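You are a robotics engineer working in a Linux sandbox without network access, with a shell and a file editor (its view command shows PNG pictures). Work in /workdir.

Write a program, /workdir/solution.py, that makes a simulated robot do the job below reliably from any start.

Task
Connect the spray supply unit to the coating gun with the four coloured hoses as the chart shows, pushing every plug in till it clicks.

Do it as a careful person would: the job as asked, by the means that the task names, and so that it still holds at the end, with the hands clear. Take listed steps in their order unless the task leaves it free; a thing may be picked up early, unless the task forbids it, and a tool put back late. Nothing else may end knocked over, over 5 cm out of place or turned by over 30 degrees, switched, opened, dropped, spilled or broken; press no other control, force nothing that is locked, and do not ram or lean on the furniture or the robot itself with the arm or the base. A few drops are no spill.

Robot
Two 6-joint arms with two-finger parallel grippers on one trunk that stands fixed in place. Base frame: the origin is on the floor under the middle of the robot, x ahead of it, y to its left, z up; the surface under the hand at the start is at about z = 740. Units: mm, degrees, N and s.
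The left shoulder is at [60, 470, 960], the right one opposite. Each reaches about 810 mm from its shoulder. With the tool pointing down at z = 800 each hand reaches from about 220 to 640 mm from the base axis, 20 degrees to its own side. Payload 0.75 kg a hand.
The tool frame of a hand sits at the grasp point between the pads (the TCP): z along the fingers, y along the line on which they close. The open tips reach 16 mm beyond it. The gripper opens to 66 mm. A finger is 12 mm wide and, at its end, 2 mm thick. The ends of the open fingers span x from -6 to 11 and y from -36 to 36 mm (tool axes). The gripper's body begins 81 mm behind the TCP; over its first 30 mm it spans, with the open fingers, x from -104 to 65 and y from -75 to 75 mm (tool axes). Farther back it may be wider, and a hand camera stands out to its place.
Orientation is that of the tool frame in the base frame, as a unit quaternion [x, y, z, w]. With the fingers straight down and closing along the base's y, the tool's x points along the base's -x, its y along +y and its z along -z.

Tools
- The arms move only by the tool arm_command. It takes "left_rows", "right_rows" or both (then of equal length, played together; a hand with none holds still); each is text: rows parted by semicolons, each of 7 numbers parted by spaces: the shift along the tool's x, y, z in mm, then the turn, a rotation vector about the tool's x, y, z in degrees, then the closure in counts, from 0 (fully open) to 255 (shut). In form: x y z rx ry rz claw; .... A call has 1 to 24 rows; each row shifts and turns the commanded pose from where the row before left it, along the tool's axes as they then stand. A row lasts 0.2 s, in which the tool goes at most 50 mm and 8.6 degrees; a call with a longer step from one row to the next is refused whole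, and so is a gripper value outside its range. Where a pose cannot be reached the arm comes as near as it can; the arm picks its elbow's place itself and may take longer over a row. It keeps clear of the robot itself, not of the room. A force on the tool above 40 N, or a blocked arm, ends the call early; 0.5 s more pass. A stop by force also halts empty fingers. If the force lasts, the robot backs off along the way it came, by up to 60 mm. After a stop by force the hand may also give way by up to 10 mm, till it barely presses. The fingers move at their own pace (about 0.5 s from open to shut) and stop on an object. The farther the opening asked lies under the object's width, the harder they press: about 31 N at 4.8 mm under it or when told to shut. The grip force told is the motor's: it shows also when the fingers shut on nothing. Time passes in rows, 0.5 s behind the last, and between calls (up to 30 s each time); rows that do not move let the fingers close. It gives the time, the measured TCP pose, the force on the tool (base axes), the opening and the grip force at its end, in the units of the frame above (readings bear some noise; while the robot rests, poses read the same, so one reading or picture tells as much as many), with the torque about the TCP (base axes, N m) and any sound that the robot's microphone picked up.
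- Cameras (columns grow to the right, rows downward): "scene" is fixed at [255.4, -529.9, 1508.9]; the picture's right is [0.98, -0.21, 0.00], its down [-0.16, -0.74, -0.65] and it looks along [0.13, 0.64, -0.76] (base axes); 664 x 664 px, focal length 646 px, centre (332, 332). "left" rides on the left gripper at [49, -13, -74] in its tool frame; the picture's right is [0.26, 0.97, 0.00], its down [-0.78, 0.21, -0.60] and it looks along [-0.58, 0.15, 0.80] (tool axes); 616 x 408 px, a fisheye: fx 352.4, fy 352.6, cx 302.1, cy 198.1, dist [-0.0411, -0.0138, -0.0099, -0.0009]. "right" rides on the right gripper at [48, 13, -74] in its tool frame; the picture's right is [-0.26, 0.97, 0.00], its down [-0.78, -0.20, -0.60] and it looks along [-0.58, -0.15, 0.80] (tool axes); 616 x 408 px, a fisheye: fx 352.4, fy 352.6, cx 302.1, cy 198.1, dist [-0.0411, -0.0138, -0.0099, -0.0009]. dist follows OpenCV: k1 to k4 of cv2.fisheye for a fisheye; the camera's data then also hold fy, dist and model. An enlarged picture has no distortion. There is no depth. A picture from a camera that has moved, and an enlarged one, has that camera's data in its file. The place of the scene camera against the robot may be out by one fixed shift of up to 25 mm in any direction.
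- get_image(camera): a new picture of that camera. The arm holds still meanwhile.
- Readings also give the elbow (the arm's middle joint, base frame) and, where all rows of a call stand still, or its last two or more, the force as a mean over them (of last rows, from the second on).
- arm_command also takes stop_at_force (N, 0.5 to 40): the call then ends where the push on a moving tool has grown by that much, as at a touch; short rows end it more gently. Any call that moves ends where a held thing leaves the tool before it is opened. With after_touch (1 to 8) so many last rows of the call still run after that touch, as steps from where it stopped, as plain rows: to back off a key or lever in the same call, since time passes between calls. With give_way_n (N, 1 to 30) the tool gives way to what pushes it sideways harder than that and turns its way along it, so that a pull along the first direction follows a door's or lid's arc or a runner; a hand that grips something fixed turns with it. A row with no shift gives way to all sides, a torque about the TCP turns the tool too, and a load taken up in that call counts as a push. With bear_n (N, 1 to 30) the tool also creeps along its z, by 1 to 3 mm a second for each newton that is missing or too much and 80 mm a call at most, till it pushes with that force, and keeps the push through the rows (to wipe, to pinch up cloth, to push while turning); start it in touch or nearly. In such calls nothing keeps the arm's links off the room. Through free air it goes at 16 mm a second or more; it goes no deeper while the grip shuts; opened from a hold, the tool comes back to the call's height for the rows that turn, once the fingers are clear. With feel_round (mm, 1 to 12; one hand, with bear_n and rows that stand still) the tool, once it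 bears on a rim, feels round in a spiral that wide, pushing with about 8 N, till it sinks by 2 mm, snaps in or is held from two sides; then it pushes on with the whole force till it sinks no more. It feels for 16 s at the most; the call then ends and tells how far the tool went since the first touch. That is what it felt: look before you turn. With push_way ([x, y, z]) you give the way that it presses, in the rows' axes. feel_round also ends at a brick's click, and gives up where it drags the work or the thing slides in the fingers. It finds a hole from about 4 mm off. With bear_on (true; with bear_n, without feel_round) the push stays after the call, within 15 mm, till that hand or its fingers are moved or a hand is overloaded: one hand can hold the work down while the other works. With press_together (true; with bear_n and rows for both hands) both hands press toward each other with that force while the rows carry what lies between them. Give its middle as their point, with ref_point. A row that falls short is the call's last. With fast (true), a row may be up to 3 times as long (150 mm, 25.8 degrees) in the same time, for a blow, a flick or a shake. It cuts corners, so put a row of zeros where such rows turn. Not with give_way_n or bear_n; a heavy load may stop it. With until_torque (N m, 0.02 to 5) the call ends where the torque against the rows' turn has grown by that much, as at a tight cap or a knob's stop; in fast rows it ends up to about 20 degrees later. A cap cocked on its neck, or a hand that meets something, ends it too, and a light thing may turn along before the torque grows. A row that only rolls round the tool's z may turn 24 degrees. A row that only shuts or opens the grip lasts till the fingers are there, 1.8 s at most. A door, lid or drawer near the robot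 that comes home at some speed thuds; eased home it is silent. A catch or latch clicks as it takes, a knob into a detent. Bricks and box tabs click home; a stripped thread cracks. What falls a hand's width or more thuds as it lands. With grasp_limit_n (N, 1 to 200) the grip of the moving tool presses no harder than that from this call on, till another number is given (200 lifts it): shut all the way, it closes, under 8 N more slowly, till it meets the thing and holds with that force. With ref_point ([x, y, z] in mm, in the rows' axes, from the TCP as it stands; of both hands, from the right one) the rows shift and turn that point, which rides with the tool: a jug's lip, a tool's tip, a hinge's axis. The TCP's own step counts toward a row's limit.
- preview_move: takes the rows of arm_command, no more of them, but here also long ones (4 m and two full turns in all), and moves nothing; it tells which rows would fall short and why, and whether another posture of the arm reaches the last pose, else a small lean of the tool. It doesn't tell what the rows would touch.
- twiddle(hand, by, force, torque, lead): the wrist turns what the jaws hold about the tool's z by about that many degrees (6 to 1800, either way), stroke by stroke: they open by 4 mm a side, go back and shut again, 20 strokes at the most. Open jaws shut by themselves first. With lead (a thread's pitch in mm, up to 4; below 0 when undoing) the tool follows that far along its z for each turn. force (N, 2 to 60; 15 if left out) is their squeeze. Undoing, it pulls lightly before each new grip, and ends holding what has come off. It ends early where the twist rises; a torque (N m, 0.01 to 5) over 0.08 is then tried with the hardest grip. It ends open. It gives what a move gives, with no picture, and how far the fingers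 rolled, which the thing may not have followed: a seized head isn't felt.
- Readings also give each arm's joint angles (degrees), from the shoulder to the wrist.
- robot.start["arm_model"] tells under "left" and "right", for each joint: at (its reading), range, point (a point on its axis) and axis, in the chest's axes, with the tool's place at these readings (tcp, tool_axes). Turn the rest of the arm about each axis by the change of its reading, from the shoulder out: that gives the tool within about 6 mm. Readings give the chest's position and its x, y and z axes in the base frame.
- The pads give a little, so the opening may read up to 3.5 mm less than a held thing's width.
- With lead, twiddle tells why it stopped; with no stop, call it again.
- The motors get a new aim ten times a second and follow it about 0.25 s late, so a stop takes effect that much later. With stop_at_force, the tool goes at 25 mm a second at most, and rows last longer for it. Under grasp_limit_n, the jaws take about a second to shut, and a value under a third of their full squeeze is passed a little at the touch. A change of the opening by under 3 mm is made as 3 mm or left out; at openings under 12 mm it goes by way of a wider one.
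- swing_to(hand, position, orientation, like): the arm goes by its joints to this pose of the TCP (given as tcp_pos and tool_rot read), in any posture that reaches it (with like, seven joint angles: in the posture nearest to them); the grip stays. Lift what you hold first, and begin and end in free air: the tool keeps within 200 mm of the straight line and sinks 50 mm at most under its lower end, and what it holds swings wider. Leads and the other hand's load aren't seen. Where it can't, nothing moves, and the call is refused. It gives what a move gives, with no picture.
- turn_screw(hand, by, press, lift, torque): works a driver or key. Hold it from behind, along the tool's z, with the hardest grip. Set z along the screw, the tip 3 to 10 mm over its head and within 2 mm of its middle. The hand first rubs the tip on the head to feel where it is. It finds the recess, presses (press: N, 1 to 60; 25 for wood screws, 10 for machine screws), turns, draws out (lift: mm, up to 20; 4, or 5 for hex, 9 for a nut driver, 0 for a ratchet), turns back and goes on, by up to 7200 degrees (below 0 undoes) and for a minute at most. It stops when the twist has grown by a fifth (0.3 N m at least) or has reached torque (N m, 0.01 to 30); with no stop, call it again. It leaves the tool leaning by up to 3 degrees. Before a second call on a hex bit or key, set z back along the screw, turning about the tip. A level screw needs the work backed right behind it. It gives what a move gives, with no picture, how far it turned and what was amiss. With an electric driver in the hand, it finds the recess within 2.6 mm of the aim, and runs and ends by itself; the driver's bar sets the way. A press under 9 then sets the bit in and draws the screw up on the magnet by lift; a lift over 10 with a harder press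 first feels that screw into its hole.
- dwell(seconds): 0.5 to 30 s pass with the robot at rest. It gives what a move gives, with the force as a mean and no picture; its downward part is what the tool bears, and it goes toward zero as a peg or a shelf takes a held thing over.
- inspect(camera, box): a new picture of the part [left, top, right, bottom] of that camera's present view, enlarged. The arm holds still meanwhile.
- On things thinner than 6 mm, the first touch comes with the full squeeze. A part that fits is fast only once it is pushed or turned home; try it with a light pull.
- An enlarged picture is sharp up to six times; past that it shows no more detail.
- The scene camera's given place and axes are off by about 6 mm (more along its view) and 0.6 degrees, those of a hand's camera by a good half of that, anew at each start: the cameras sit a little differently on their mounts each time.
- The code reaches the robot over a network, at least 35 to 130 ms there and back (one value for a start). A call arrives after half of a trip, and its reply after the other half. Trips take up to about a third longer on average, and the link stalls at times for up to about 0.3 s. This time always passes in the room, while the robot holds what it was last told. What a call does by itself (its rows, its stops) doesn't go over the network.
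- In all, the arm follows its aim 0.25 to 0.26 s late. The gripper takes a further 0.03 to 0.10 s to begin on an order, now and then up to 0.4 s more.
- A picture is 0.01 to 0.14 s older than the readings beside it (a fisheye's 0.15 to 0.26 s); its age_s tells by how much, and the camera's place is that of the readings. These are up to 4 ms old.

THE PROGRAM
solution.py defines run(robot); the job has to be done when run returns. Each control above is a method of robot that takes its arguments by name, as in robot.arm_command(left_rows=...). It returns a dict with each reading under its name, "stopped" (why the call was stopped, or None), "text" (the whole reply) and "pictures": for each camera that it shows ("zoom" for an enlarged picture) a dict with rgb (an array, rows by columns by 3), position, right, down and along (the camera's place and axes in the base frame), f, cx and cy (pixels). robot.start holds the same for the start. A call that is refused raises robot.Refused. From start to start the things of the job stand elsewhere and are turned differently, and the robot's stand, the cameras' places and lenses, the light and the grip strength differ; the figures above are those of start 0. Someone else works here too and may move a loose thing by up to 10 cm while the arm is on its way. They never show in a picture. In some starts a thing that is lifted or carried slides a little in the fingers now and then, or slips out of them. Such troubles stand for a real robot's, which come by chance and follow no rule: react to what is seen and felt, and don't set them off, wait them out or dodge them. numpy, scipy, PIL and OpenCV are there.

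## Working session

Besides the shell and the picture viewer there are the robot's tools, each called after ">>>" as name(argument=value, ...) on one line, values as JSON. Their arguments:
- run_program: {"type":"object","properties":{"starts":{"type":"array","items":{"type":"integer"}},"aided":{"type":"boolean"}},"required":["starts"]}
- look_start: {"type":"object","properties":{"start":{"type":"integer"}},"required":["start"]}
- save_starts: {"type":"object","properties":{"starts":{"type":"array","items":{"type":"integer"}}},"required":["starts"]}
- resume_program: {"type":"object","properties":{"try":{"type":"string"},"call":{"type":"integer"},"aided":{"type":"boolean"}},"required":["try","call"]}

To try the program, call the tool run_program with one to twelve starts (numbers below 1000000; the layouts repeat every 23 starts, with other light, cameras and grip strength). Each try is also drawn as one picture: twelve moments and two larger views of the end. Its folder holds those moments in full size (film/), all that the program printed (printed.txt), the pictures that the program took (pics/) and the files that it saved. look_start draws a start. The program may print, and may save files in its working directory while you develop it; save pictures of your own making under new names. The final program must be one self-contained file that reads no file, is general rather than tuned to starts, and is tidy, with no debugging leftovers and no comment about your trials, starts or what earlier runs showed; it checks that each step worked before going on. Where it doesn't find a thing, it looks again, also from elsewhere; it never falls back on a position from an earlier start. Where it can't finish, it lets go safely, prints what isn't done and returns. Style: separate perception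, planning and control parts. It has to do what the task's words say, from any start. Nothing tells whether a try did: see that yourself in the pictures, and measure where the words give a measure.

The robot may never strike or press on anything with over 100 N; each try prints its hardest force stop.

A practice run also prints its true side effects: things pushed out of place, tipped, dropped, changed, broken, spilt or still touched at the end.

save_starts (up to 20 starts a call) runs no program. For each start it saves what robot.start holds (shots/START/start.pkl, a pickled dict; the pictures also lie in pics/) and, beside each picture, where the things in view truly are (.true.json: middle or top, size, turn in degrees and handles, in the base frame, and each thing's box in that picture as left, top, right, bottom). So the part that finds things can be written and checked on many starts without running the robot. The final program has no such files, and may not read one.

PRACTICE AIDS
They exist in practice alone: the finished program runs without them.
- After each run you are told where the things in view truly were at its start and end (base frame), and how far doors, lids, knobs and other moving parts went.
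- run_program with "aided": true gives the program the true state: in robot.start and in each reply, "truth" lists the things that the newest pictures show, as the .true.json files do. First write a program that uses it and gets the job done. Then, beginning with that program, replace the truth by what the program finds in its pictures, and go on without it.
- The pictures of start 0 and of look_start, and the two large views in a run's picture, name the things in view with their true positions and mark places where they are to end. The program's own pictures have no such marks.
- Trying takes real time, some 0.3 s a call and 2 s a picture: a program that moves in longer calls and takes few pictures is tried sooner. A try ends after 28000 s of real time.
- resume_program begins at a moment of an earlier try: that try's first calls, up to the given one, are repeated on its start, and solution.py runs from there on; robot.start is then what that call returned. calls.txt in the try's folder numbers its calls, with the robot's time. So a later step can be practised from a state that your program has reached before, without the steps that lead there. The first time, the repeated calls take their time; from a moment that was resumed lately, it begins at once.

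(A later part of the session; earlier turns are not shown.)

```bash
cd /workdir && cat parts/00_head.py parts/20_plan.py
```

```text
"""Connects the spray supply unit to the coating gun with four hoses, as the chart shows.

The file has three parts. Perception finds sockets, plugs and the chart in the pictures of the hand
cameras. Planning chooses hands, grasps and paths. Control moves the arms and checks every step.
Lengths are in mm and angles in degrees.
"""
import copy
import itertools
import re
from contextlib import suppress
from dataclasses import dataclass, field, replace
from functools import cached_property

import cv2
import numpy as np
from scipy.optimize import least_squares, linear_sum_assignment
from scipy.spatial.transform import Rotation

# The bench and the two units. The units face the robot; each has a row of four sockets.
TABLE = 740.0
SOCKET_Z = TABLE + 50.5
SOCKET_PITCH = 46.0
RING_RADIUS = {'supply': 10.3, 'gun': 10.12}  # the ring's dark rim shows only on the light face
UNIT_HALF_WIDTH = 107.0
UNIT_DEPTH = 110.0
UNIT_HEIGHT = {'supply': 110.0, 'gun': 90.0}
UNIT_TOP_LOAD = {'supply': (12.0, 125.0), 'gun': (15.0, 135.0)}  # gauges, gun: set back by, height
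OUTWARD = {'supply': 1, 'gun': -1}  # the way along y that leads away from the other unit
LABEL_SIZE = {'supply': (45.0, 15.0), 'gun': (26.0, 25.0)}

# The chart leans back behind the units. Each of its bars joins two fields that name sockets.
CHART_LEAN = 19.0
FIELD_SIZE = {'supply': (150.0, 52.0), 'gun': (80.0, 52.0)}

# A plug, in its own frame: the origin is the middle of the hexagon, x points to the tip.
HEX_RADIUS = 8.5
HEX_HALF = 12.8
PLUG_HALF = 23.0
FERRULE_END = 4.25
SEAT = 10.8  # from the middle of a plug that is home to the front of the socket's ring
HOSE_LENGTH = 470.0
HOSE_REACH = 390.0  # along the table, from a socket to the loose end of its hose
VIVID = ('blue', 'yellow', 'red')  # the fourth hose is white

# The gripper, in the tool frame.
TIP_Z = 16.0
TIP_X = (-1.3, 9.0)
FULL_OPENING = 66.0

X_AXIS, Y_AXIS, Z_AXIS = np.eye(3)


def unit_vector(v):
    return v / np.maximum(np.linalg.norm(v, axis=-1, keepdims=True), 1e-9)


def turn(vector):
    return Rotation.from_rotvec(vector, degrees=True).as_matrix()


def turn_of(matrix):
    return Rotation.from_matrix(matrix).as_rotvec(degrees=True)


def grid(*axes):
    return np.stack(np.meshgrid(*axes, indexing='ij'), -1).reshape(-1, len(axes)).astype(float)


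@dataclass(frozen=True, eq=False)
class Pose:
    """A place and an orientation, or a stack of them."""
    p: np.ndarray
    R: np.ndarray = field(default_factory=lambda: np.eye(3))

    def __matmul__(self, other):
        return Pose(self.p + other.p @ self.R.T, self.R @ other.R)

    def inverse(self):
        return Pose(-self.p @ self.R, self.R.T)

    def place(self, points):
        return points @ np.swapaxes(self.R, -1, -2) + (self.p if self.p.ndim == 1 else self.p[:, None])

    def local(self, points):
        return (points - self.p) @ self.R

    def shifted(self, by):
        return Pose(self.p + by, self.R)

    def varied(self, change):
        """The pose after a shift, then a yaw, pitch and roll, all in its own axes."""
        change = np.asarray(change, float)
        return self @ Pose(change[..., :3], Rotation.from_euler('ZYX', change[..., 3:], degrees=True).as_matrix())

    @property
    def heading(self):
        return np.degrees(np.arctan2(self.R[1, 0], self.R[0, 0]))

    @property
    def tilt(self):
        return np.degrees(np.arcsin(self.R[2, 0]))


@dataclass(frozen=True, eq=False)
class Box:
    """A block whose sides lie along the base axes."""
    low: np.ndarray
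    high: np.ndarray

    def distance(self, points):
        gap = np.maximum(self.low - points, points - self.high)
        return np.linalg.norm(np.maximum(gap, 0), axis=-1) + np.minimum(gap.max(-1), 0)

    def planes(self, margin=0.0):
        return np.vstack([np.eye(3), -np.eye(3)]), np.r_[self.high, -self.low] + margin


# ======================================================================================================
# Planning
# ======================================================================================================

def tool_axes(yaw, pitch, roll=0.0):
    """The tool's orientation. At yaw 0 a held plug points ahead; pitch leans the fingertips that way."""
    angles = np.stack(np.broadcast_arrays(yaw, roll, np.negative(pitch)), -1)
    return Rotation.from_euler('ZXY', angles, degrees=True).as_matrix() * [-1, 1, -1]


def body_room(hands):
    """How far the hand stays from where the robot would stop it to spare its own stand."""
    stand = Box(np.array([-400, -700, 0.0]), np.array([125, 700, 810.0]))
    return (stand.distance(hands.place(np.array([[-16, 0, -117.0], [-12, 0, -39]]))) - [128, 95]).min(-1)


class Chain:
    """The joints of one arm."""
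    MOVING = [0, 1, 3, 4, 5, 6]
    MARGIN = np.array([8, 5, 8, 8, 8, 4])
    LONGEST_REACH = 580.0  # from the shoulder to the wrist; farther out, friction swamps the force reading
    SHORTEST_REACH = 205.0
    HAND_LENGTH = 200.0

    def __init__(self, start, side):
        model = start['arm_model'][side]
        chest = Pose(np.array(start['chest position'], float), np.array(start['chest axes'], float).T)
        self.side = side
        self.outward = 1 if side == 'left' else -1
        self.rest = np.array(model['at'], float)[self.MOVING]
        self.limits = np.array(model['range'], float)[self.MOVING]
        self.points = chest.place(np.array(model['point'], float)[self.MOVING])
        self.axes = unit_vector(np.array(model['axis'], float)[self.MOVING] @ chest.R.T)
        self.tool = chest @ Pose(np.array(model['tcp'], float),
                                 Rotation.from_matrix(np.transpose(model['tool_axes'])).as_matrix())
        self.shoulder = np.array([60, self.outward * 470, 960.0])
        self.limits[3], self.limits[4, 0] = (-133, 133), 7  # the wrist neither straightens nor flips over
        self.given = self

    def corrected(self, errors):
        """The chain as it truly is: errors holds those of the six joints' zeros, and the tool's shift and turn."""
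        true = copy.copy(self.given)
        true.rest = self.given.rest - errors[:6]
        true.tool = self.given.tool @ Pose(errors[6:9], turn(errors[9:]))
        return true

    def forward(self, joints):
        """The tool's pose, and how it changes with each joint."""
        link, axes, points = Pose(np.zeros(3)), [], []
        for axis, point, angle in zip(self.axes, self.points, np.radians(joints - self.rest)):
            axes.append(link.R @ axis)
            points.append(link.place(point))
            swing = cv2.Rodrigues(axis * angle)[0]
            link = link @ Pose(point - swing @ point, swing)
        tool = link @ self.tool
        return tool, np.hstack([np.cross(axes, tool.p - np.array(points)), self.HAND_LENGTH * np.array(axes)]).T

    def solve(self, pose, joints):
        """The joint angles for a pose, nearest to the given ones, and by how much they miss it."""
        for _ in range(25):
            tool, slopes = self.forward(joints)
            error = np.r_[pose.p - tool.p, self.HAND_LENGTH * cv2.Rodrigues(pose.R @ tool.R.T)[0].ravel()]
            miss = np.linalg.norm(error)
            if miss < 0.01:
                break
            step = slopes.T @ np.linalg.solve(slopes @ slopes.T + min(4 * miss, 400) * np.eye(6), error)
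            joints = joints + np.degrees(step) * min(1, 0.3 / np.abs(step).max())
        return joints, miss

    def angles(self, pose):
        """Yaw, pitch and roll of the tool, with the yaw in the range that this wrist can turn through."""
        yaw, roll, pitch = Rotation.from_matrix(pose.R * [-1, 1, -1]).as_euler('ZXY', degrees=True)
        lowest = -180 - 40 * self.outward
        return np.array([(yaw - lowest) % 360 + lowest, -pitch, roll])

    def between(self, start, end, stride):
        """Poses from start to end, at most a stride and 7 degrees apart."""
        first, last = self.angles(start), self.angles(end)
        count = int(max(np.linalg.norm(end.p - start.p) / stride, np.abs(last - first).sum() / 7)) + 1
        return [Pose(start.p + (end.p - start.p) * part, tool_axes(*(first + (last - first) * part)))
                for part in np.arange(1, count + 1) / count]

    def stretch(self, pose):
        return np.linalg.norm(pose.p - self.HAND_LENGTH * pose.R[..., 2] - self.shoulder, axis=-1)

    def strain(self, hands):
        """A cost for poses near the ends of the arm's range."""
        stretch = self.stretch(hands)
        return (0.04 * np.clip(stretch - 525, 0, None) + 0.1 * np.clip(30 - body_room(hands), 0, None)
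                + 100 * ((stretch > self.LONGEST_REACH - 5) | (stretch < self.SHORTEST_REACH) | (body_room(hands) < 3)))

    def reaches(self, pose):
        if not self.SHORTEST_REACH < self.stretch(pose) < self.LONGEST_REACH:
            return False
        joints = self.rest
        for waypoint in self.between(self.tool, pose, 1e3)[::-6][::-1]:
            joints, miss = self.solve(waypoint, joints)
        return (miss < 1 and body_room(self.given.forward(joints)[0]) > 12
                and np.all((joints > self.limits[:, 0] + self.MARGIN) & (joints < self.limits[:, 1] - self.MARGIN)))


def hand_points(opening):
    """Points on the fingers, the rail, the camera and the motor, in the tool frame."""
    parts = [grid([-26, 0, 26], np.linspace(-76, 76, 17), [-72, -102]),
             grid([-45, -70, -95, -120], [-30, 0, 30], [-90, -140]),
             grid([45, 68], [-28, 0, 28], [-68, -100]),
             grid([-42, 42], [-42, 42], [-130, -165, -200])]
    for height in (0, 4, 9, 16, 24, 34, 44, 54, 64, 74):
        rise = min(height, 64)
        outer = opening / 2 + 2 + min(0.44 * height, 25)
        parts.append(grid(np.linspace(TIP_X[0] - 1 - 0.38 * rise, TIP_X[1] + 1 + 0.34 * rise, 3),
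                          [-outer, -opening / 2, opening / 2, outer], [TIP_Z - height]))
    return np.vstack(parts)


def clearance(hands, opening, boxes):
    """How far the hand stays from the boxes, in each of a stack of poses. Errors grow from the tips up."""
    points = hand_points(opening)
    doubt = 0.03 * (TIP_Z - points[:, 2])
    placed = hands.place(points)
    return np.min([np.full(len(placed), 100.0)] + [(box.distance(placed) - doubt).min(-1) for box in boxes], axis=0)


def stacked(poses):
    return Pose(np.array([pose.p for pose in poses]), np.array([pose.R for pose in poses]))


def backed(hand, by):
    return hand.shifted(-by * hand.R[:, 2])


def viewpoint(chain, mount, target, distance, ways, boxes):
    """The first pose of these (yaw, pitch) that the arm reaches, with the target between the fingers; or None."""
    for yaw, pitch in ways:
        axes = tool_axes(yaw, pitch)
        hand = Pose(target - axes @ mount.place(distance * Z_AXIS), axes)
        if hand.p[2] > TABLE + 70 and clearance(stacked([hand]), FULL_OPENING, boxes) > 20 and chain.reaches(hand):
            return hand
    return None


def inward(chain, pitch, yaws=(0, 15, 30, 45, 60)):
    """Ways to look at something from the front, turning ever more to the other arm's side."""
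    return [(-yaw * chain.outward, pitch + lean) for yaw in yaws for lean in (0, 12, -12, 24)]


def downward(heading):
    """Ways to look down at something, the steepest first, turned as near as may be to the heading."""
    return sorted(itertools.product(range(-120, 121, 30), (-10, 2, 14, 26)),
                  key=lambda way: way[1] + 0.1 * abs(way[0] - heading))


def route(chain, start, goal, opening, boxes):
    """Waypoints from start to goal: straight if they are close, otherwise up, over and down."""
    wanted = min(12, clearance(stacked([start, goal]), opening, boxes).min() - 1)
    near = np.linalg.norm(goal.p - start.p) < 60 and np.abs(chain.angles(goal) - chain.angles(start)).max() < 30
    for height in [0] * int(near) + [TABLE + 100, TABLE + 130, TABLE + 160]:
        ends = [end.shifted(-unit_vector(end.R[:, 2] - Z_AXIS) * 1.03 * max(height - end.p[2], 0)) for end in (start, goal)]
        stops = [start, *ends, goal]
        path = [pose for a, b in zip(stops, stops[1:]) for pose in chain.between(a, b, 12)]
        if clearance(stacked(path), opening, boxes).min() >= wanted:
            break
    return [stop for stop, last in zip(stops[1:], stops) if stop is goal or np.linalg.norm(stop.p - last.p) > 1]


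def plug_box(socket):
    return Box(socket - [SEAT + PLUG_HALF, HEX_RADIUS, HEX_RADIUS], socket + [0, HEX_RADIUS, HEX_RADIUS])


@dataclass(frozen=True)
class Grasp:
    """A way to take a lying plug: by its hexagon, or by its hose right behind the ferrule."""
    skew: float
    pitch: float
    roll: float
    along: float
    opening: float

    @property
    def on_hose(self):
        return self.along < -PLUG_HALF

    @property
    def width(self):
        return 8.0 if self.on_hose else 18.0

    @cached_property
    def hand(self):
        """The hand's pose in the plug's frame as the fingers meet it, with their tips down at the table."""
        axes = tool_axes(self.skew, self.pitch, self.roll)
        pad = np.array([np.mean(TIP_X), 0, TIP_Z])
        corners = grid(TIP_X, [-self.width / 2 - 1, self.width / 2 + 1], [TIP_Z]) - pad
        depth = ((corners @ axes.T)[:, 2].min() + 9.0) / -axes[2, 2]
        return Pose(self.along * X_AXIS - axes @ (pad - depth * Z_AXIS), axes)

    @cached_property
    def depth(self):
        return TIP_Z - self.hand.local(self.along * X_AXIS)[2]

    @cached_property
    def upright(self):
        """The hand's pose in the plug's frame once the plug lies square in the fingers, and they stand level."""
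        hand = replace(self, skew=180 * (self.skew == 180)).hand
        return Pose(np.zeros(3), turn([-np.degrees(np.arctan(hand.R[2, 1] / hand.R[1, 1])), 0, 0])) @ hand

    @property
    def rise(self):
        """How much farther back a rolled hand has to stay while its fingers are open."""
        return (self.opening - self.width) / 2 * np.tan(np.radians(abs(self.roll)))


def either_way(*values):
    return sorted({sign * value for value in values for sign in (1, -1)})


USUAL_GRASP = Grasp(0, 26, 0, -3, 28)
PLUGGING_GRASPS = [Grasp(*values) for values in itertools.product(
    either_way(0, 10, 20), (22, 15, 30, 38), either_way(0, 10, 18), (-3, -7, 2), (28, 22))]
SHIFTING_GRASPS = [Grasp(*values) for values in itertools.chain(
    itertools.product((0, 15, -15, 180), either_way(0, 15), either_way(0, 15, 25), either_way(0, 7), (26, 22)),
    itertools.product((0, 15, -15, 180), either_way(0, 15), either_way(0, 20, 30, 38), (-31,), (15,)))]


def grasp_costs(grasps, plug, obstacles, boxes):
    """The hand's pose for each grasp, and a cost that grows with the risk of missing or of touching something."""
    level = lying(plug.p, plug.heading)
    hands = level @ stacked([backed(grasp.hand, grasp.rise) for grasp in grasps])
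    costs = np.array([abs(grasp.skew) % 180 * (0.3 if grasp.opening < 25 else 0.12) + 0.08 * abs(grasp.roll)
                      + 2 * max((4.3 if grasp.on_hose else 6.8) - grasp.depth, 0) ** 2 + (grasp.opening < 25) + 2 * (grasp.skew == 180)
                      + 3 * grasp.on_hose for grasp in grasps])
    openings = np.array([grasp.opening for grasp in grasps])
    for opening in set(openings):
        some = openings == opening
        chosen = Pose(hands.p[some], hands.R[some])
        room = clearance(chosen, opening, boxes)
        costs[some] += 0.25 * np.clip(7 - room, 0, None) ** 2
        local = np.einsum('gpi,gij->gpj', obstacles - chosen.p[:, None], chosen.R)
        local[..., 1] = np.abs(local[..., 1])
        normals, offsets = (np.delete(part, 1, 0) for part in finger_planes(opening, 1, 1.0))
        costs[some] += 0.5 * (offsets - local @ normals.T).min(-1, initial=3).clip(0).sum(1)
    return hands, costs


def slide_free(plug, grasp, obstacles):
    """The shift along its axis that takes a plug from under a hose that lies across it, before it is lifted."""
    level = lying(plug.p, plug.heading)
    along, across, _ = level.local(obstacles).T
    for slide, low, high in ((-35, grasp.along + 8, 45), (45, grasp.along - 40, grasp.along + 8)):
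        sides = np.sign(across[(low < along) & (along < high) & (np.abs(np.abs(across) - 15) < 7)])
        if min((sides > 0).sum(), (sides < 0).sum()) > 5:
            return slide * level.R[:, 0]
    return np.zeros(3)


def plugging_pose(grip, socket, roll, short=0.0, lean=(0, 0)):
    """The hand's pose that holds the plug in the socket, or so much short of it; grip is the hand in the plug's frame.

    A plug jams when it is a few degrees askew. Its tip is raised a little, since the push will lower it;
    lean raises it further and turns it to the left.
    """
    axes = turn([0, -2 - lean[0], lean[1]])
    return Pose(socket - short * X_AXIS, axes) @ Pose(-SEAT * X_AXIS, turn([roll, 0, 0])) @ grip


def best_roll(chain, grip, socket, boxes):
    """The roll about the plug's axis that suits the arm best for plugging, and its cost."""
    upright = -chain.angles(grip)[2]
    leans = np.arange(-40, 41, 5.0)
    hands = stacked([plugging_pose(grip, socket, upright + lean) for lean in leans])
    costs = 0.0015 * leans ** 2 + 1.3 * chain.strain(hands) + 0.25 * np.clip(5 - clearance(hands, 24, boxes), 0, None) ** 2
    return upright + leans[costs.argmin()], costs.min()


@dataclass(frozen=True, eq=False)
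class Plan:
    side: str
    grasp: Grasp
    hand: Pose
    cost: float
    plugs_in: bool


def cheapest(chain, grasps, hands, costs, plugs_in):
    costs = costs + chain.strain(hands)
    return [Plan(chain.side, grasps[k], Pose(hands.p[k], hands.R[k]), costs[k], plugs_in)
            for k in np.argsort(costs)[:150] if costs[k] < 80]


def plugging_plans(chain, plug, obstacles, socket, boxes):
    """Grasps with which this arm might take the plug and push it into the socket."""
    hands, costs = grasp_costs(PLUGGING_GRASPS, plug, obstacles, boxes)
    plugging = {}
    for k, grasp in enumerate(PLUGGING_GRASPS):
        key = grasp.pitch, grasp.along
        if key not in plugging:
            held = replace(grasp, skew=0, pitch=grasp.pitch - plug.tilt, roll=0)
            plugging[key] = (best_roll(chain, held.hand, socket, boxes)[1] + 0.06 * abs(held.pitch - 22)
                             + 0.15 * abs(held.along + 3))
        costs[k] += plugging[key]
    return cheapest(chain, PLUGGING_GRASPS, hands, costs, True)


def shifting_plans(chain, plug, obstacles, boxes):
    """Grasps with which this arm might move the plug to a better place."""
    hands, costs = grasp_costs(SHIFTING_GRASPS, plug, obstacles, boxes)
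    costs += [0.05 * abs(grasp.pitch) + 0.1 * abs(grasp.along) * (not grasp.on_hose) for grasp in SHIFTING_GRASPS]
    return cheapest(chain, SHIFTING_GRASPS, hands, costs, False)


@dataclass(eq=False)
class Link:
    """One end of a hose, and the socket that it belongs in."""
    colour: str
    unit: str
    index: int
    socket: np.ndarray
    place: np.ndarray  # where its plug was last seen, or is first looked for
    other: 'Link' = None
    under: set = field(default_factory=set)  # the links whose hoses lie across this end's way
    plug: Pose = None
    done: bool = False
    tries: int = 0
    shifts: int = 0
    handicaps: dict = field(default_factory=lambda: {'left': 0.0, 'right': 0.0})

    def __str__(self):
        return f'{self.colour} hose to socket {self.index + 1} of the {self.unit} unit'

    @property
    def outward(self):
        return OUTWARD[self.unit]

    @property
    def in_socket(self):
        return self.plug is not None and self.plug.p[2] > SOCKET_Z - 15

    @property
    def exposed(self):
        """Whether the plug lies so far out that it may be pushed off the table, or too close to the robot."""
        return self.place[0] < max(self.socket[0] - 190, 262)

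    @property
    def rest(self):
        """Where the plug comes to lie when the other end of its hose is plugged in first."""
        return np.array([self.place[0], self.other.socket[1] + self.outward * HOSE_REACH, TABLE + HEX_RADIUS])

    def beyond(self, places):
        """How far outward of the socket the places lie."""
        return self.outward * (places[..., 1] - self.socket[1])

    def drag_other(self):
        """Notes that this end has been moved, and the other one with it."""
        if not self.other.done:
            place = self.other.place * [1, 0, 1] + (self.place[1] - self.outward * (HOSE_LENGTH + 2 * PLUG_HALF)) * Y_AXIS
            self.other.plug, self.other.place = None, self.other.rest if self.done else place

    def cramped(self, place):
        """Whether a plug at the place lies close against the unit's face."""
        middle = self.socket[1] + (self.index - 1.5) * SOCKET_PITCH
        return int(place[0] > self.socket[0] - 35 and abs(place[1] - middle) < UNIT_HALF_WIDTH + PLUG_HALF)

    def covers(self, place):
        """Whether the hose, once plugged in, hangs over the place."""
        angles = np.radians(np.arange(0, 91, 10))
        bow = self.socket[:2] - np.c_[36 + 165 * np.sin(angles), self.outward * 130 * (1 - np.cos(angles))]
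        return np.linalg.norm(bow - place[:2], axis=1).min() < 45


def urgency(link):
    """Hoses near the table's edge go first, before others can sweep them off it, and are finished at once."""
    return 300 - link.place[0] if link.other.done else -min(link.place[0], link.other.place[0])


def burials(link, plugged):
    """How many plugs have to be taken from under the plugged links' hoses, if a hose goes on with this end."""
    places = [link.place] if link.other.done else [link.place, link.other.rest]
    return sum(any(each.covers(place) for each in plugged if each.colour != link.colour) for place in places)


def trapped(links, plugged):
    """The colours of the hoses that have a buried plug, whichever end they go on with."""
    ends = [link for link in links if link not in plugged]
    return {link.colour for link in ends} - {link.colour for link in ends if not burials(link, plugged)}


def awkwardness(link, plugged):
    """A cost for beginning a hose with this end. The other end is better pulled along than pushed, and left in the open."""
    far = link.other
    pushed = far.beyond(far.rest) - far.beyond(far.place)
    return ((80 if far.exposed else 0.5 * max(pushed, 0)) + 0.15 * max(-pushed, 0) + 0.3 * link.place[0]
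            + 120 * burials(link, plugged) + 60 * (link.cramped(link.place) + far.cramped(far.rest)))


def lateness(link, links):
    """The link with the least lateness goes next. An end that is lifted from under a loose hose would drag that along."""
    plugged = [each for each in links if each.done]
    cost = -max(urgency(each) for each in links if not each.done and (each is link or link in each.under))
    cost += 1000 * any(not each.done for each in link.under) + 150 * max(link.tries - link.shifts - 1, 0)
    cost += 1500 * len(trapped(links, [*plugged, link]) - trapped(links, plugged) - {link.colour})
    return cost + 0.01 * awkwardness(link, plugged)


def plan_spot(chains, carrier, link, grasp, least, view, boxes):
    """A clear place that the carrier reaches with the link's plug, and from which an arm can plug it in; or None.

    The place lies well away from the table's edge, and if possible at least so far beyond the socket.
    """
    plug, socket = link.plug, link.socket
    heading = link.outward * np.clip((link.outward * plug.heading + 90) % 360 - 90, 55, 90)
    places = grid(socket[0] - np.arange(70, 170, 15), plug.p[1] + np.arange(-220, 221, 20), [TABLE + HEX_RADIUS])
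    points = places[:, None] + grid(np.arange(-30, 31, 4), np.arange(-24, 25, 4), [-3]) @ turn([0, 0, heading]).T
    covered = np.max([sample(image, view.project(points)) for image in view.colours.values()], axis=0)
    beyond = link.beyond(places)
    costs = (60 * np.where(view.shows(points), covered, 0.12).mean(1) + 0.015 * np.linalg.norm(places - plug.p, axis=1)
             + 0.1 * np.clip(beyond - max(link.beyond(plug.p), least + 40), 0, None) + 0.05 * np.clip(least - beyond, 0, None)
             + 0.06 * np.clip(socket[0] - 130 - places[:, 0], 0, None)
             + link.other.done * 0.3 * np.clip(np.linalg.norm(places - link.other.socket, axis=1) - 440, 0, None))
    spots = [lying(place, heading) for place in places]
    hands, next_hands = (stacked([spot @ hand for spot in spots]) for hand in (grasp.upright, USUAL_GRASP.hand))
    costs += carrier.strain(hands) + 100 * (clearance(hands, grasp.opening, boxes) < 10)
    pluggers = [chain for chain in chains if best_roll(chain, USUAL_GRASP.hand, socket, [])[1] < 50]
    costs += np.min([chain.strain(next_hands) for chain in pluggers or chains], axis=0).clip(0, 20)
    costs += 0.3 * np.clip(15 - clearance(next_hands, USUAL_GRASP.opening, boxes), 0, None)
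    for k in np.argsort(costs)[:80]:
        hand = spots[k] @ grasp.upright
        if costs[k] < 100 and carrier.reaches(hand) and carrier.reaches(backed(hand, 70)):
            return spots[k]
    return None
```

```bash
cd /workdir && cat parts/30_arm.py parts/90_dev.py
```

```text
# ======================================================================================================
# Control
# ======================================================================================================

class Setback(Exception):
    """A step did not work out."""


def pose_in(reply, side):
    return Pose(np.array(reply[f'{side}_tcp_pos'], float), Rotation.from_quat(reply[f'{side}_tool_rot']).as_matrix())


def camera_in(picture):
    axes = np.transpose([picture['right'], picture['down'], picture['along']])
    return Pose(np.array(picture['position'], float), Rotation.from_matrix(axes).as_matrix())


class Lags:
    """How far each joint trails its command: by a sag, and by friction against the way it last went."""

    def __init__(self):
        self.values = np.array([[0, -0.45, 0.05, 0, 0, 0], [0.22, 1.15, 0.5, 0.22, 0.22, 0.2]]).T
        self.doubts = np.tile(np.diag([0.3, 0.15]) ** 2, (6, 1, 1))

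    def expected(self, ways):
        return self.values[:, 0] + ways * self.values[:, 1]

    def learn(self, seen, ways, travel):
        """A Kalman filter for each joint."""
        self.doubts += np.diag([0.02, 0.008]) ** 2 * (1 + travel / 3)
        for k in np.flatnonzero(ways):
            slope = np.array([1, ways[k]])
            gain = self.doubts[k] @ slope / (slope @ self.doubts[k] @ slope + 0.1 ** 2)
            self.values[k] += gain * np.clip(seen[k] - slope @ self.values[k], -1, 1)
            self.doubts[k] -= np.outer(gain, slope @ self.doubts[k])
        self.values[:, 1] = self.values[:, 1].clip(0.05)


class Arm:
    """One arm with its gripper and camera. Poses are the true ones, as far as the bench knows them."""
    STIFFNESS = np.array([2.8, 2.8, 2.8, 1.5, 2.4, 2.8])  # of the joints, in N m per degree
    LONGEST_TURN = 15.0  # of a joint, in one row

    def __init__(self, robot, side, bench):
        self.robot, self.side, self.bench = robot, side, bench
        self.lags = Lags()
        self.sounds = []
        self.take_in(robot.start)
        self.command, self.asked_opening = self.read, FULL_OPENING
        self.given_mount = self.mount = self.read.inverse() @ camera_in(robot.start['pictures'][side])
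        self.cast = colour_cast(View(robot.start['pictures'][side], self.read, self.mount, self.opening))

    @property
    def chain(self):
        return self.bench.chains[self.side]

    @property
    def pose(self):
        return self.chain.forward(self.joints)[0]

    def command_for(self, joints):
        return self.chain.given.forward(joints)[0]

    def take_in(self, reply):
        self.read = pose_in(reply, self.side)
        self.joints = self.chain.given.solve(self.read, np.array(reply[f'{self.side}_joint angles'])[Chain.MOVING])[0]
        self.opening = reply[f'{self.side}_opening']
        self.force = np.array(reply[f'{self.side}_force'])
        self.stopped = reply['stopped']
        self.sounds += re.findall(r'heard: (.*)', reply['text'])

    def view_of(self, picture):
        joints = self.chain.given.solve(camera_in(picture) @ self.given_mount.inverse(), self.joints)[0]
        return View(picture, self.chain.forward(joints)[0], self.mount, self.opening, joints, self.cast)

    def look(self, points=None):
        """A new picture; with points, an enlarged one of the part that holds them."""
        if points is None:
            return self.view_of(self.robot.get_image(camera=self.side)['pictures'][self.side])
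        whole = View(self.robot.start['pictures'][self.side], self.pose, self.mount, self.opening)
        pixels = whole.project(points)
        half = np.clip(np.ptp(pixels, axis=0).max() / 2 + 4, 52, whole.size.min() / 2 - 1)
        middle = np.clip((pixels.min(0) + pixels.max(0)) / 2, half, whole.size - half)
        box = [int(value) for value in (*(middle - half), *(middle + half))]
        return self.view_of(self.robot.inspect(camera=self.side, box=box)['pictures']['zoom'])

    def rows(self, start, commands, longest=45.0, widest=8.3):
        claw = round(255 * (1 - self.asked_opening / FULL_OPENING))
        rows = []
        for before, command in zip([start, *commands], commands):
            step = before.inverse() @ command
            count = int(max(np.linalg.norm(step.p) / longest, np.linalg.norm(turn_of(step.R)) / widest)) + 1
            part = turn_of(step.R) / count
            rows += [' '.join(f'{value:.3f}' for value in (*step.p @ turn(k * part) / count, *part)) + f' {claw}'
                     for k in range(count)]
        return rows

    def send(self, commands):
        """Commands these poses, a row each, and holds the last for one more. Returns whether all rows ran."""
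        rows, self.command = self.rows(self.command, [*commands, commands[-1]]), commands[-1]
        for first in range(0, len(rows), 24):
            reply = self.robot.arm_command(**{f'{self.side}_rows': ';'.join(rows[first:first + 24])})
            self.take_in(reply)
            if self.stopped or 'out of reach' in reply['text']:
                self.command = self.read
                return False
        return True

    def course(self, stops, stride):
        """The commands that take the hand through these poses: each joint is led by as much as it is going to trail.

        Also returns each joint's last angle, and how far it goes since it last turns back.
        """
        stops, joints = [self.pose, *stops], self.joints
        runs, commands = np.zeros(6), []
        for pose in (pose for a, b in zip(stops, stops[1:]) for pose in self.chain.between(a, b, stride)):
            last, (joints, _) = joints, self.chain.solve(pose, joints)
            step = joints - last
            runs = np.where(step * runs >= 0, runs + step, np.where(np.abs(step) > 0.04, step, runs))
            lead = self.lags.expected(np.sign(runs) * (np.abs(runs) > 0.04))
            between = np.linspace(last, joints, int(np.abs(step).max() / self.LONGEST_TURN) + 2)[1:]
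            commands += [self.command_for(each + lead) for each in between]
        return commands, joints, runs

    def can_go(self, *stops):
        """Whether the robot would let the hand get to the last of these poses."""
        commands = self.course(stops, 60.0)[0]
        rows = self.rows(self.command, commands[::-(len(commands) // 20 + 1)][::-1], 500, 90)
        return not re.search(rf'row {len(rows)}\b', self.robot.preview_move(**{f'{self.side}_rows': ';'.join(rows)})['text'])

    def move(self, *stops, stride=30.0):
        before = self.joints
        commands, joints, runs = self.course(stops, stride)
        complete = self.send(commands)
        if self.stopped:
            raise Setback(f'the {self.side} arm was stopped: {self.stopped}')
        ways = np.sign(runs) * (np.abs(runs) > 0.04)
        seen = self.chain.given.solve(self.command, joints)[0] - self.joints
        if not complete or np.abs(seen - self.lags.expected(ways)).max() > 2.5:
            self.relax()
            if np.linalg.norm(self.pose.p - stops[-1].p) > 25:
                raise Setback(f'the {self.side} arm did not get to its place')
            return
        moved, direct = self.joints - before, np.abs(joints - before - runs) < 0.01
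        went = np.where(direct & (np.abs(moved) > 0.06), np.sign(moved), ways * (direct | (np.abs(runs) > 0.5)))
        self.lags.learn(seen, went, np.abs(moved).sum())

    def reach(self, pose, within, point=np.zeros(3)):
        """Goes slowly to the pose, and corrects till the point (in the tool frame) is that near its place."""
        for _ in range(4):
            self.move(pose, stride=10.0)
            miss = np.linalg.norm(self.pose.place(point) - pose.place(point))
            if miss < within:
                return
        if miss > within + 3:
            raise Setback(f'the {self.side} arm did not get to its place')

    def push(self, pose, point, force):
        """Aims at the pose, pushes the point (in the tool frame) ahead with the force for a moment, and eases off."""
        joints = self.chain.solve(pose, self.joints)[0]
        slopes = self.chain.forward(joints)[1]
        ways = np.clip(3000 * np.linalg.pinv(slopes)[:, 0], -1, 1) * np.sign(force)
        levers = slopes[0] + np.cross(slopes[3:].T, pose.R @ point)[:, 0] / Chain.HAND_LENGTH
        pressing = self.command_for(joints + self.lags.expected(ways) + levers / 1000 * force / self.STIFFNESS)
        self.send([pressing] * 4 + [self.command_for(joints + self.lags.expected(0))])

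    def travel(self, goal, boxes):
        self.move(*route(self.chain, self.pose, goal, max(self.opening, self.asked_opening), boxes))

    def grip(self, opening):
        self.asked_opening = opening
        self.send([self.command] * 2)

    def relax(self):
        """Takes the push off the joints."""
        self.send([self.command_for(self.joints + self.lags.expected(0))])
        self.anchor()

    def anchor(self):
        """Gives the robot the present command as an absolute pose, since a hard contact may have changed its own."""
        with suppress(self.robot.Refused):
            self.take_in(self.robot.swing_to(hand=self.side, position=self.command.p.tolist(),
                                             orientation=Rotation.from_matrix(self.command.R).as_quat().tolist(),
                                             like=np.insert(self.joints, 2, 0).tolist()))

    def heard(self, sound):
        return any(sound in each for each in self.sounds)


# ---- development hooks
import pickle, time, traceback, os
np.set_printoptions(suppress=True, precision=1, linewidth=200)
_log = open('log.txt', 'w', buffering=1)
_S = dict(n=0, truth=None, t=0, calls=0)
def LOG(*a): print('%5.1f #%d' % (_S['t'], _S['calls']), *a, file=_log)
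def _dots(im, uv, col=(255, 0, 255), r=1.2):
    for u in np.reshape(uv, (-1, 2)):
        if np.abs(u).max() < 5000: cv2.circle(im, (int(round(u[0] * 16)), int(round(u[1] * 16))), int(r * 16), col, -1, cv2.LINE_AA, 4)
    return im
def _im(v):
    if '_dbg' not in v.picture:
        v.picture['_dbg'] = v.picture['rgb'][..., ::-1].copy()
    return v.picture['_dbg']
def _save(v): cv2.imwrite('v%03d.jpg' % v.picture.get('_n', 0), _im(v)[::-1, ::-1])
def _tr(v, colour, p):
    t = v.picture.get('_truth')
    if isinstance(t, dict): t = t.get('things', t)
    c = [o for o in t or [] if o['name'] == colour + ' hose plug']
    if not c: return ''
    o = min(c, key=lambda o: np.linalg.norm(np.array(o['centre']) - p))
    return 'TRUE %s yaw %s tilt %s ERR %s' % (o['centre'], o['yaw'] + 90, o['tilt'], p - o['centre'])
def _wrap(owner, name, after=None, before=None):
    get = owner.__getitem__ if isinstance(owner, dict) else lambda n: getattr(owner, n)
    f = get(name)
    def g(*a, **k):
        if before: before(*a, **k)
        r = f(*a, **k)
        if after: after(r, *a, **k)
        return r
    if isinstance(owner, dict): owner[name] = g
    else: setattr(owner, name, g)
def _plug(r, v, colour, prior, *a):
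    p, su, ma = r; loc = v.hand.inverse() @ p
    LOG('  fit_plug v%d' % v.picture.get('_n', 0), colour, p.p, 'head %.1f tilt %.1f' % (p.heading, np.degrees(np.arcsin(p.R[2, 0]))), 'moved', p.p - prior.p, 'inhand', loc.p, 'pitch %.1f sup %.2f match %.2f' % (np.degrees(np.arcsin(loc.R[2, 0])), su, ma), _tr(v, colour, p.p))
    _dots(_im(v), v.project(p.place(plug_outline(v, p)[:, :3]))); _save(v)
def _plugs(r, v, colour, *a):
    for p, m in r:
        LOG('  found v%d' % v.picture.get('_n', 0), colour, p.p, 'head %.0f match %.2f' % (p.heading, m), _tr(v, colour, p.p))
        _dots(_im(v), v.project(p.place(np.array([[x, 0, 0.] for x in (0, 10, 20, 25, 30)]))), (0, 255, 255))
    _save(v)
def _ring(r, v, guess, radius, spread, *a):
    if spread[0] == 6: LOG('  fit_ring v%d' % v.picture.get('_n', 0), r[0], 'guess', guess, 'sup %.2f' % r[1])
    v.picture['_sup'] = max(v.picture.get('_sup', 0), r[1]); _S['sup'] = v.picture['_sup']
    if spread[0] < 6 and r[1] < v.picture['_sup']: return
    _dots(_im(v), v.project(arc(r[0], radius, Y_AXIS, Z_AXIS, np.arange(0, 360, 15))[:, :3]), (255, 0, 0)); _save(v)
def _rings(r, v, *a):
    _dots(_im(v), v.project(r), (0, 255, 0), 2); _save(v)
def _clut(r, v, *a):
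    _dots(_im(v), v.project(r), (0, 128, 255), .6); _save(v)
_G = globals()
_wrap(_G, 'fit_plug', _plug); _wrap(_G, 'find_plugs', _plugs); _wrap(_G, 'fit_ring', _ring); _wrap(_G, 'find_rings', _rings); _wrap(_G, 'clutter', _clut)
_wrap(_G, 'socket_row', lambda r, v, u: LOG('  row', u, np.reshape(r, (-1, 3))[:, :2].ravel()))
_wrap(_G, 'measure_mount', lambda r, v: LOG('  mount', r.p))
_wrap(_G, 'find_in_socket', _plugs); _wrap(_G, 'stand_out', lambda r, v, c, s, *a: LOG('  stand_out', c, '%.1f' % r))
_wrap(_G, 'likeness', lambda r, *a: _S.setdefault('lk', []).append(round(float(r), 2))); _wrap(_G, 'read_column', lambda r, *a: LOG('  column', r and {k: int(v) for k, v in r.items()}, _S.pop('lk')))
_wrap(_G, 'chart_fields', lambda r, *a: LOG('  fields', [(c, p.mean((0, 1))) for c, p in r.items()]))
_wrap(_G, 'plan_spot', lambda r, *a: LOG('  spot', r and (r.p, r.heading)))
_wrap(Bench, 'add_rings', lambda r, b, *a: LOG('  bench', b.middles, a[0], a[3], 'off', b.chains[a[0]].given.rest - b.chains[a[0]].rest, (b.chains[a[0]].given.tool.inverse() @ b.chains[a[0]].tool).p))
def _mv(r, arm, *stops, **k):
    g = stops[-1]
    LOG(' ', arm.side[0], 'move', g.p, arm.chain.angles(g), 'err', arm.pose.p - g.p, turn_of(arm.pose.R @ g.R.T), 'F', arm.force, 'open', arm.opening)
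_wrap(Arm, 'move', _mv)
def _push(r, arm, g, pt, f):
    q = arm.chain.solve(g, arm.joints)[0]; h = _S.get('home') or g
    LOG(' ', arm.side[0], 'push', f, 'off', arm.pose.p - h.p, turn_of(arm.pose.R @ h.R.T), 'dq', np.round(10 * (arm.joints - q)), 'F', arm.force, arm.sounds, arm.stopped or '')
_wrap(Arm, 'push', _push)
_wrap(Arm, 'can_go', lambda r, arm, *s: r or LOG('  CANNOT GO', arm.side, s[-1].p, arm.chain.angles(s[-1]), _S['text'][:230]))
_raw = open('raw.txt', 'w', buffering=1)
def _take(r, arm, reply):
    if not hasattr(arm, 'command'): return
    c = arm.chain.given.solve(arm.command, arm.joints)[0]; sl = arm.chain.forward(arm.joints)[1]
    arm.tau = sl.T @ np.r_[arm.force / 1000, np.array(reply[arm.side + '_moment']) / Chain.HAND_LENGTH]
    arm.dq = c - arm.joints
    _raw.write(' '.join([str(_S['calls']), '01'[arm.side == 'right'], '01'[bool(arm.stopped)]] + ['%.3f' % x for x in (*arm.joints, *arm.dq, *arm.tau, *arm.force)]) + '\n')
_wrap(Arm, 'take_in', _take)
_wrap(Arm, 'grip', lambda r, arm, o: LOG(' ', arm.side[0], 'grip', o, arm.opening))
_wrap(Arm, 'relax', lambda r, arm: LOG(' ', arm.side[0], 'relax', arm.pose.p, arm.force))
def _look(v, arm, *a):
    v.picture['_cast'] = v.cast
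    pickle.dump(({k: x for k, x in v.picture.items() if k not in ('_dbg', 'rgb')}, v.hand.p, v.hand.R, v.mount.p, v.mount.R, v.opening, arm.side, {k: m for k, m in arm.bench.middles.items()}), open('v%03d.pkl' % v.picture['_n'], 'wb'))
    cv2.imwrite('r%03d.png' % v.picture['_n'], v.picture['rgb'][..., ::-1]); _save(v)
_wrap(Arm, 'look', _look)
_wrap(Job, 'plan', lambda r, j, l, o, *a: LOG('  plan', r.side, r.grasp, 'cost %.1f' % r.cost, r.plugs_in, len(o)))
_wrap(Job, 'connect', before=lambda j, l, s: LOG('CONNECT', l, l.tries, 'PRESHIFT' * bool(s)))
_wrap(_G, 'crossings', lambda r, *a: LOG('  crossings', r))
_wrap(_G, 'slide_free', lambda r, *a: r.any() and LOG('  SLIDE', r))
_wrap(Arm, 'anchor', before=lambda arm: _S.update(before=arm.read.p), after=lambda r, arm: np.linalg.norm(arm.read.p - _S['before']) > 2 and LOG('  anchor moved', arm.read.p - _S['before']))
_wrap(Job, 'push_home', before=lambda j, arm, grip, socket, roll: _S.update(home=plugging_pose(grip, socket, roll)) or LOG('  PUSH socket', socket, 'sup %.2f' % _S.get('sup', 0), 'vs bench', socket - min((l.socket for l in j.links), key=lambda s: np.linalg.norm(s - socket)), 'roll %.0f' % roll, 'grip', grip.p, arm.chain.angles(grip)))
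_print = print
class _Cut(BaseException): pass
def print(*a, **k):
    _print(*a, **k)
    if 'file' not in k:
        LOG('PRINT', *a); _S['prints'] = _S.get('prints', 0) + 1
def _enc(o):
    if isinstance(o, _Robot): return ('@robot',)
    if isinstance(o, Bench) and _S.get('inb'): return ('@bench',)
    if isinstance(o, View): return None
    if isinstance(o, Chain): return ('@chain', o.side, o.rest, o.tool.p, o.tool.R)
    if type(o).__name__ in _G and type(o) is _G[type(o).__name__] and type(o).__module__ == Pose.__module__:
        return ('@obj', type(o).__name__, {k: _enc(v) for k, v in o.__dict__.items() if k not in ('sightings', 'other', 'under')})
    if isinstance(o, dict): return {k: _enc(v) for k, v in o.items()}
    if isinstance(o, list): return [_enc(v) for v in o]
    return o
def _dec(o, robot):
    if isinstance(o, tuple) and o and isinstance(o[0], str):
        if o[0] == '@robot': return robot
        if o[0] == '@chain':
            c = Chain(robot.start, o[1]).corrected(np.zeros(12)); c.rest = o[2]; c.tool = Pose(o[3], o[4]); return c
        if o[0] == '@obj':
            x = object.__new__(_G[o[1]]); x.__dict__.update({k: _dec(v, robot) for k, v in o[2].items()}); return x
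    if isinstance(o, dict): return {k: _dec(v, robot) for k, v in o.items()}
    if isinstance(o, list): return [_dec(v, robot) for v in o]
    return o
def _dump(name):
    def f(job, *a):
        pickle.dump((name, _enc(job), _enc(list(a)), dict(_S, truth=None, home=None)), open('s%03d.pkl' % _S['calls'], 'wb'))
    return f
for _n in ('connect', 'push_home'): _wrap(Job, _n, before=_dump(_n))
def _load(robot, folder, call):
    name, job, args, S = pickle.load(open(f'/workdir/runs/{folder}/s{call:03d}.pkl', 'rb'))
    robot.start = pickle.load(open(f'/workdir/runs/{folder}/start.pkl', 'rb'))
    _S.update(calls=S['calls'], t=S['t'])
    job = _dec(job, robot); args = _dec(args, robot); job.bench.sightings = []
    for arm in job.arms.values(): arm.bench = job.bench
    for a, b in zip(job.links[::2], job.links[1::2]): a.other, b.other, a.under, b.under = b, a, set(), set()
    return job, [job.arms[a.side] if isinstance(a, Arm) else next(l for l in job.links if str(l) == str(a)) if isinstance(a, Link) else a for a in args]
class _Robot:
    def __init__(s, r): s._r = r; s.start = r.start; s.Refused = r.Refused
    def __getattr__(s, name):
        def f(**k):
            if _S.get('prints', 0) >= MAXPRINT or time.time() - _S['t0'] > MAXTIME: raise _Cut()
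            t = time.time()
            r = getattr(s._r, name)(**k); _S['calls'] += 1; _S['t'] = r.get('t', _S['t'])
            _T[name] = _T.get(name, np.zeros(2)) + [1, time.time() - t]
            for p in (r.get('pictures') or {}).values():
                p['_n'] = _S['calls']; p['_truth'] = r.get('truth')
            _S['text'] = r['text']; h = re.findall(r'heard: .*', r['text'])
            h += re.findall(r'out of reach.*', r['text']) if name == 'arm_command' else []
            if h or r.get('stopped'): LOG('   ', h, r.get('stopped'))
            return r
        return f
_run = run; _T = {}
MAXPRINT, MAXTIME = 6, 2300
def run(robot):
    _S['t0'] = time.time(); robot = _Robot(robot)
    try:
        if 'experiment' in _G: experiment(robot)
        else: _run(robot)
    except _Cut: _print('CUT')
    except Exception: _print(traceback.format_exc())
    if 'arm_model' in robot.start: pickle.dump({k: v for k, v in robot.start.items()}, open('start.pkl', 'wb'))
    _print('real %.0f s from %s, sim %.0f s, %d calls' % (time.time() - _S['t0'], time.strftime('%H:%M:%S', time.gmtime(_S['t0'])), _S['t'], _S['calls']), _T)
```

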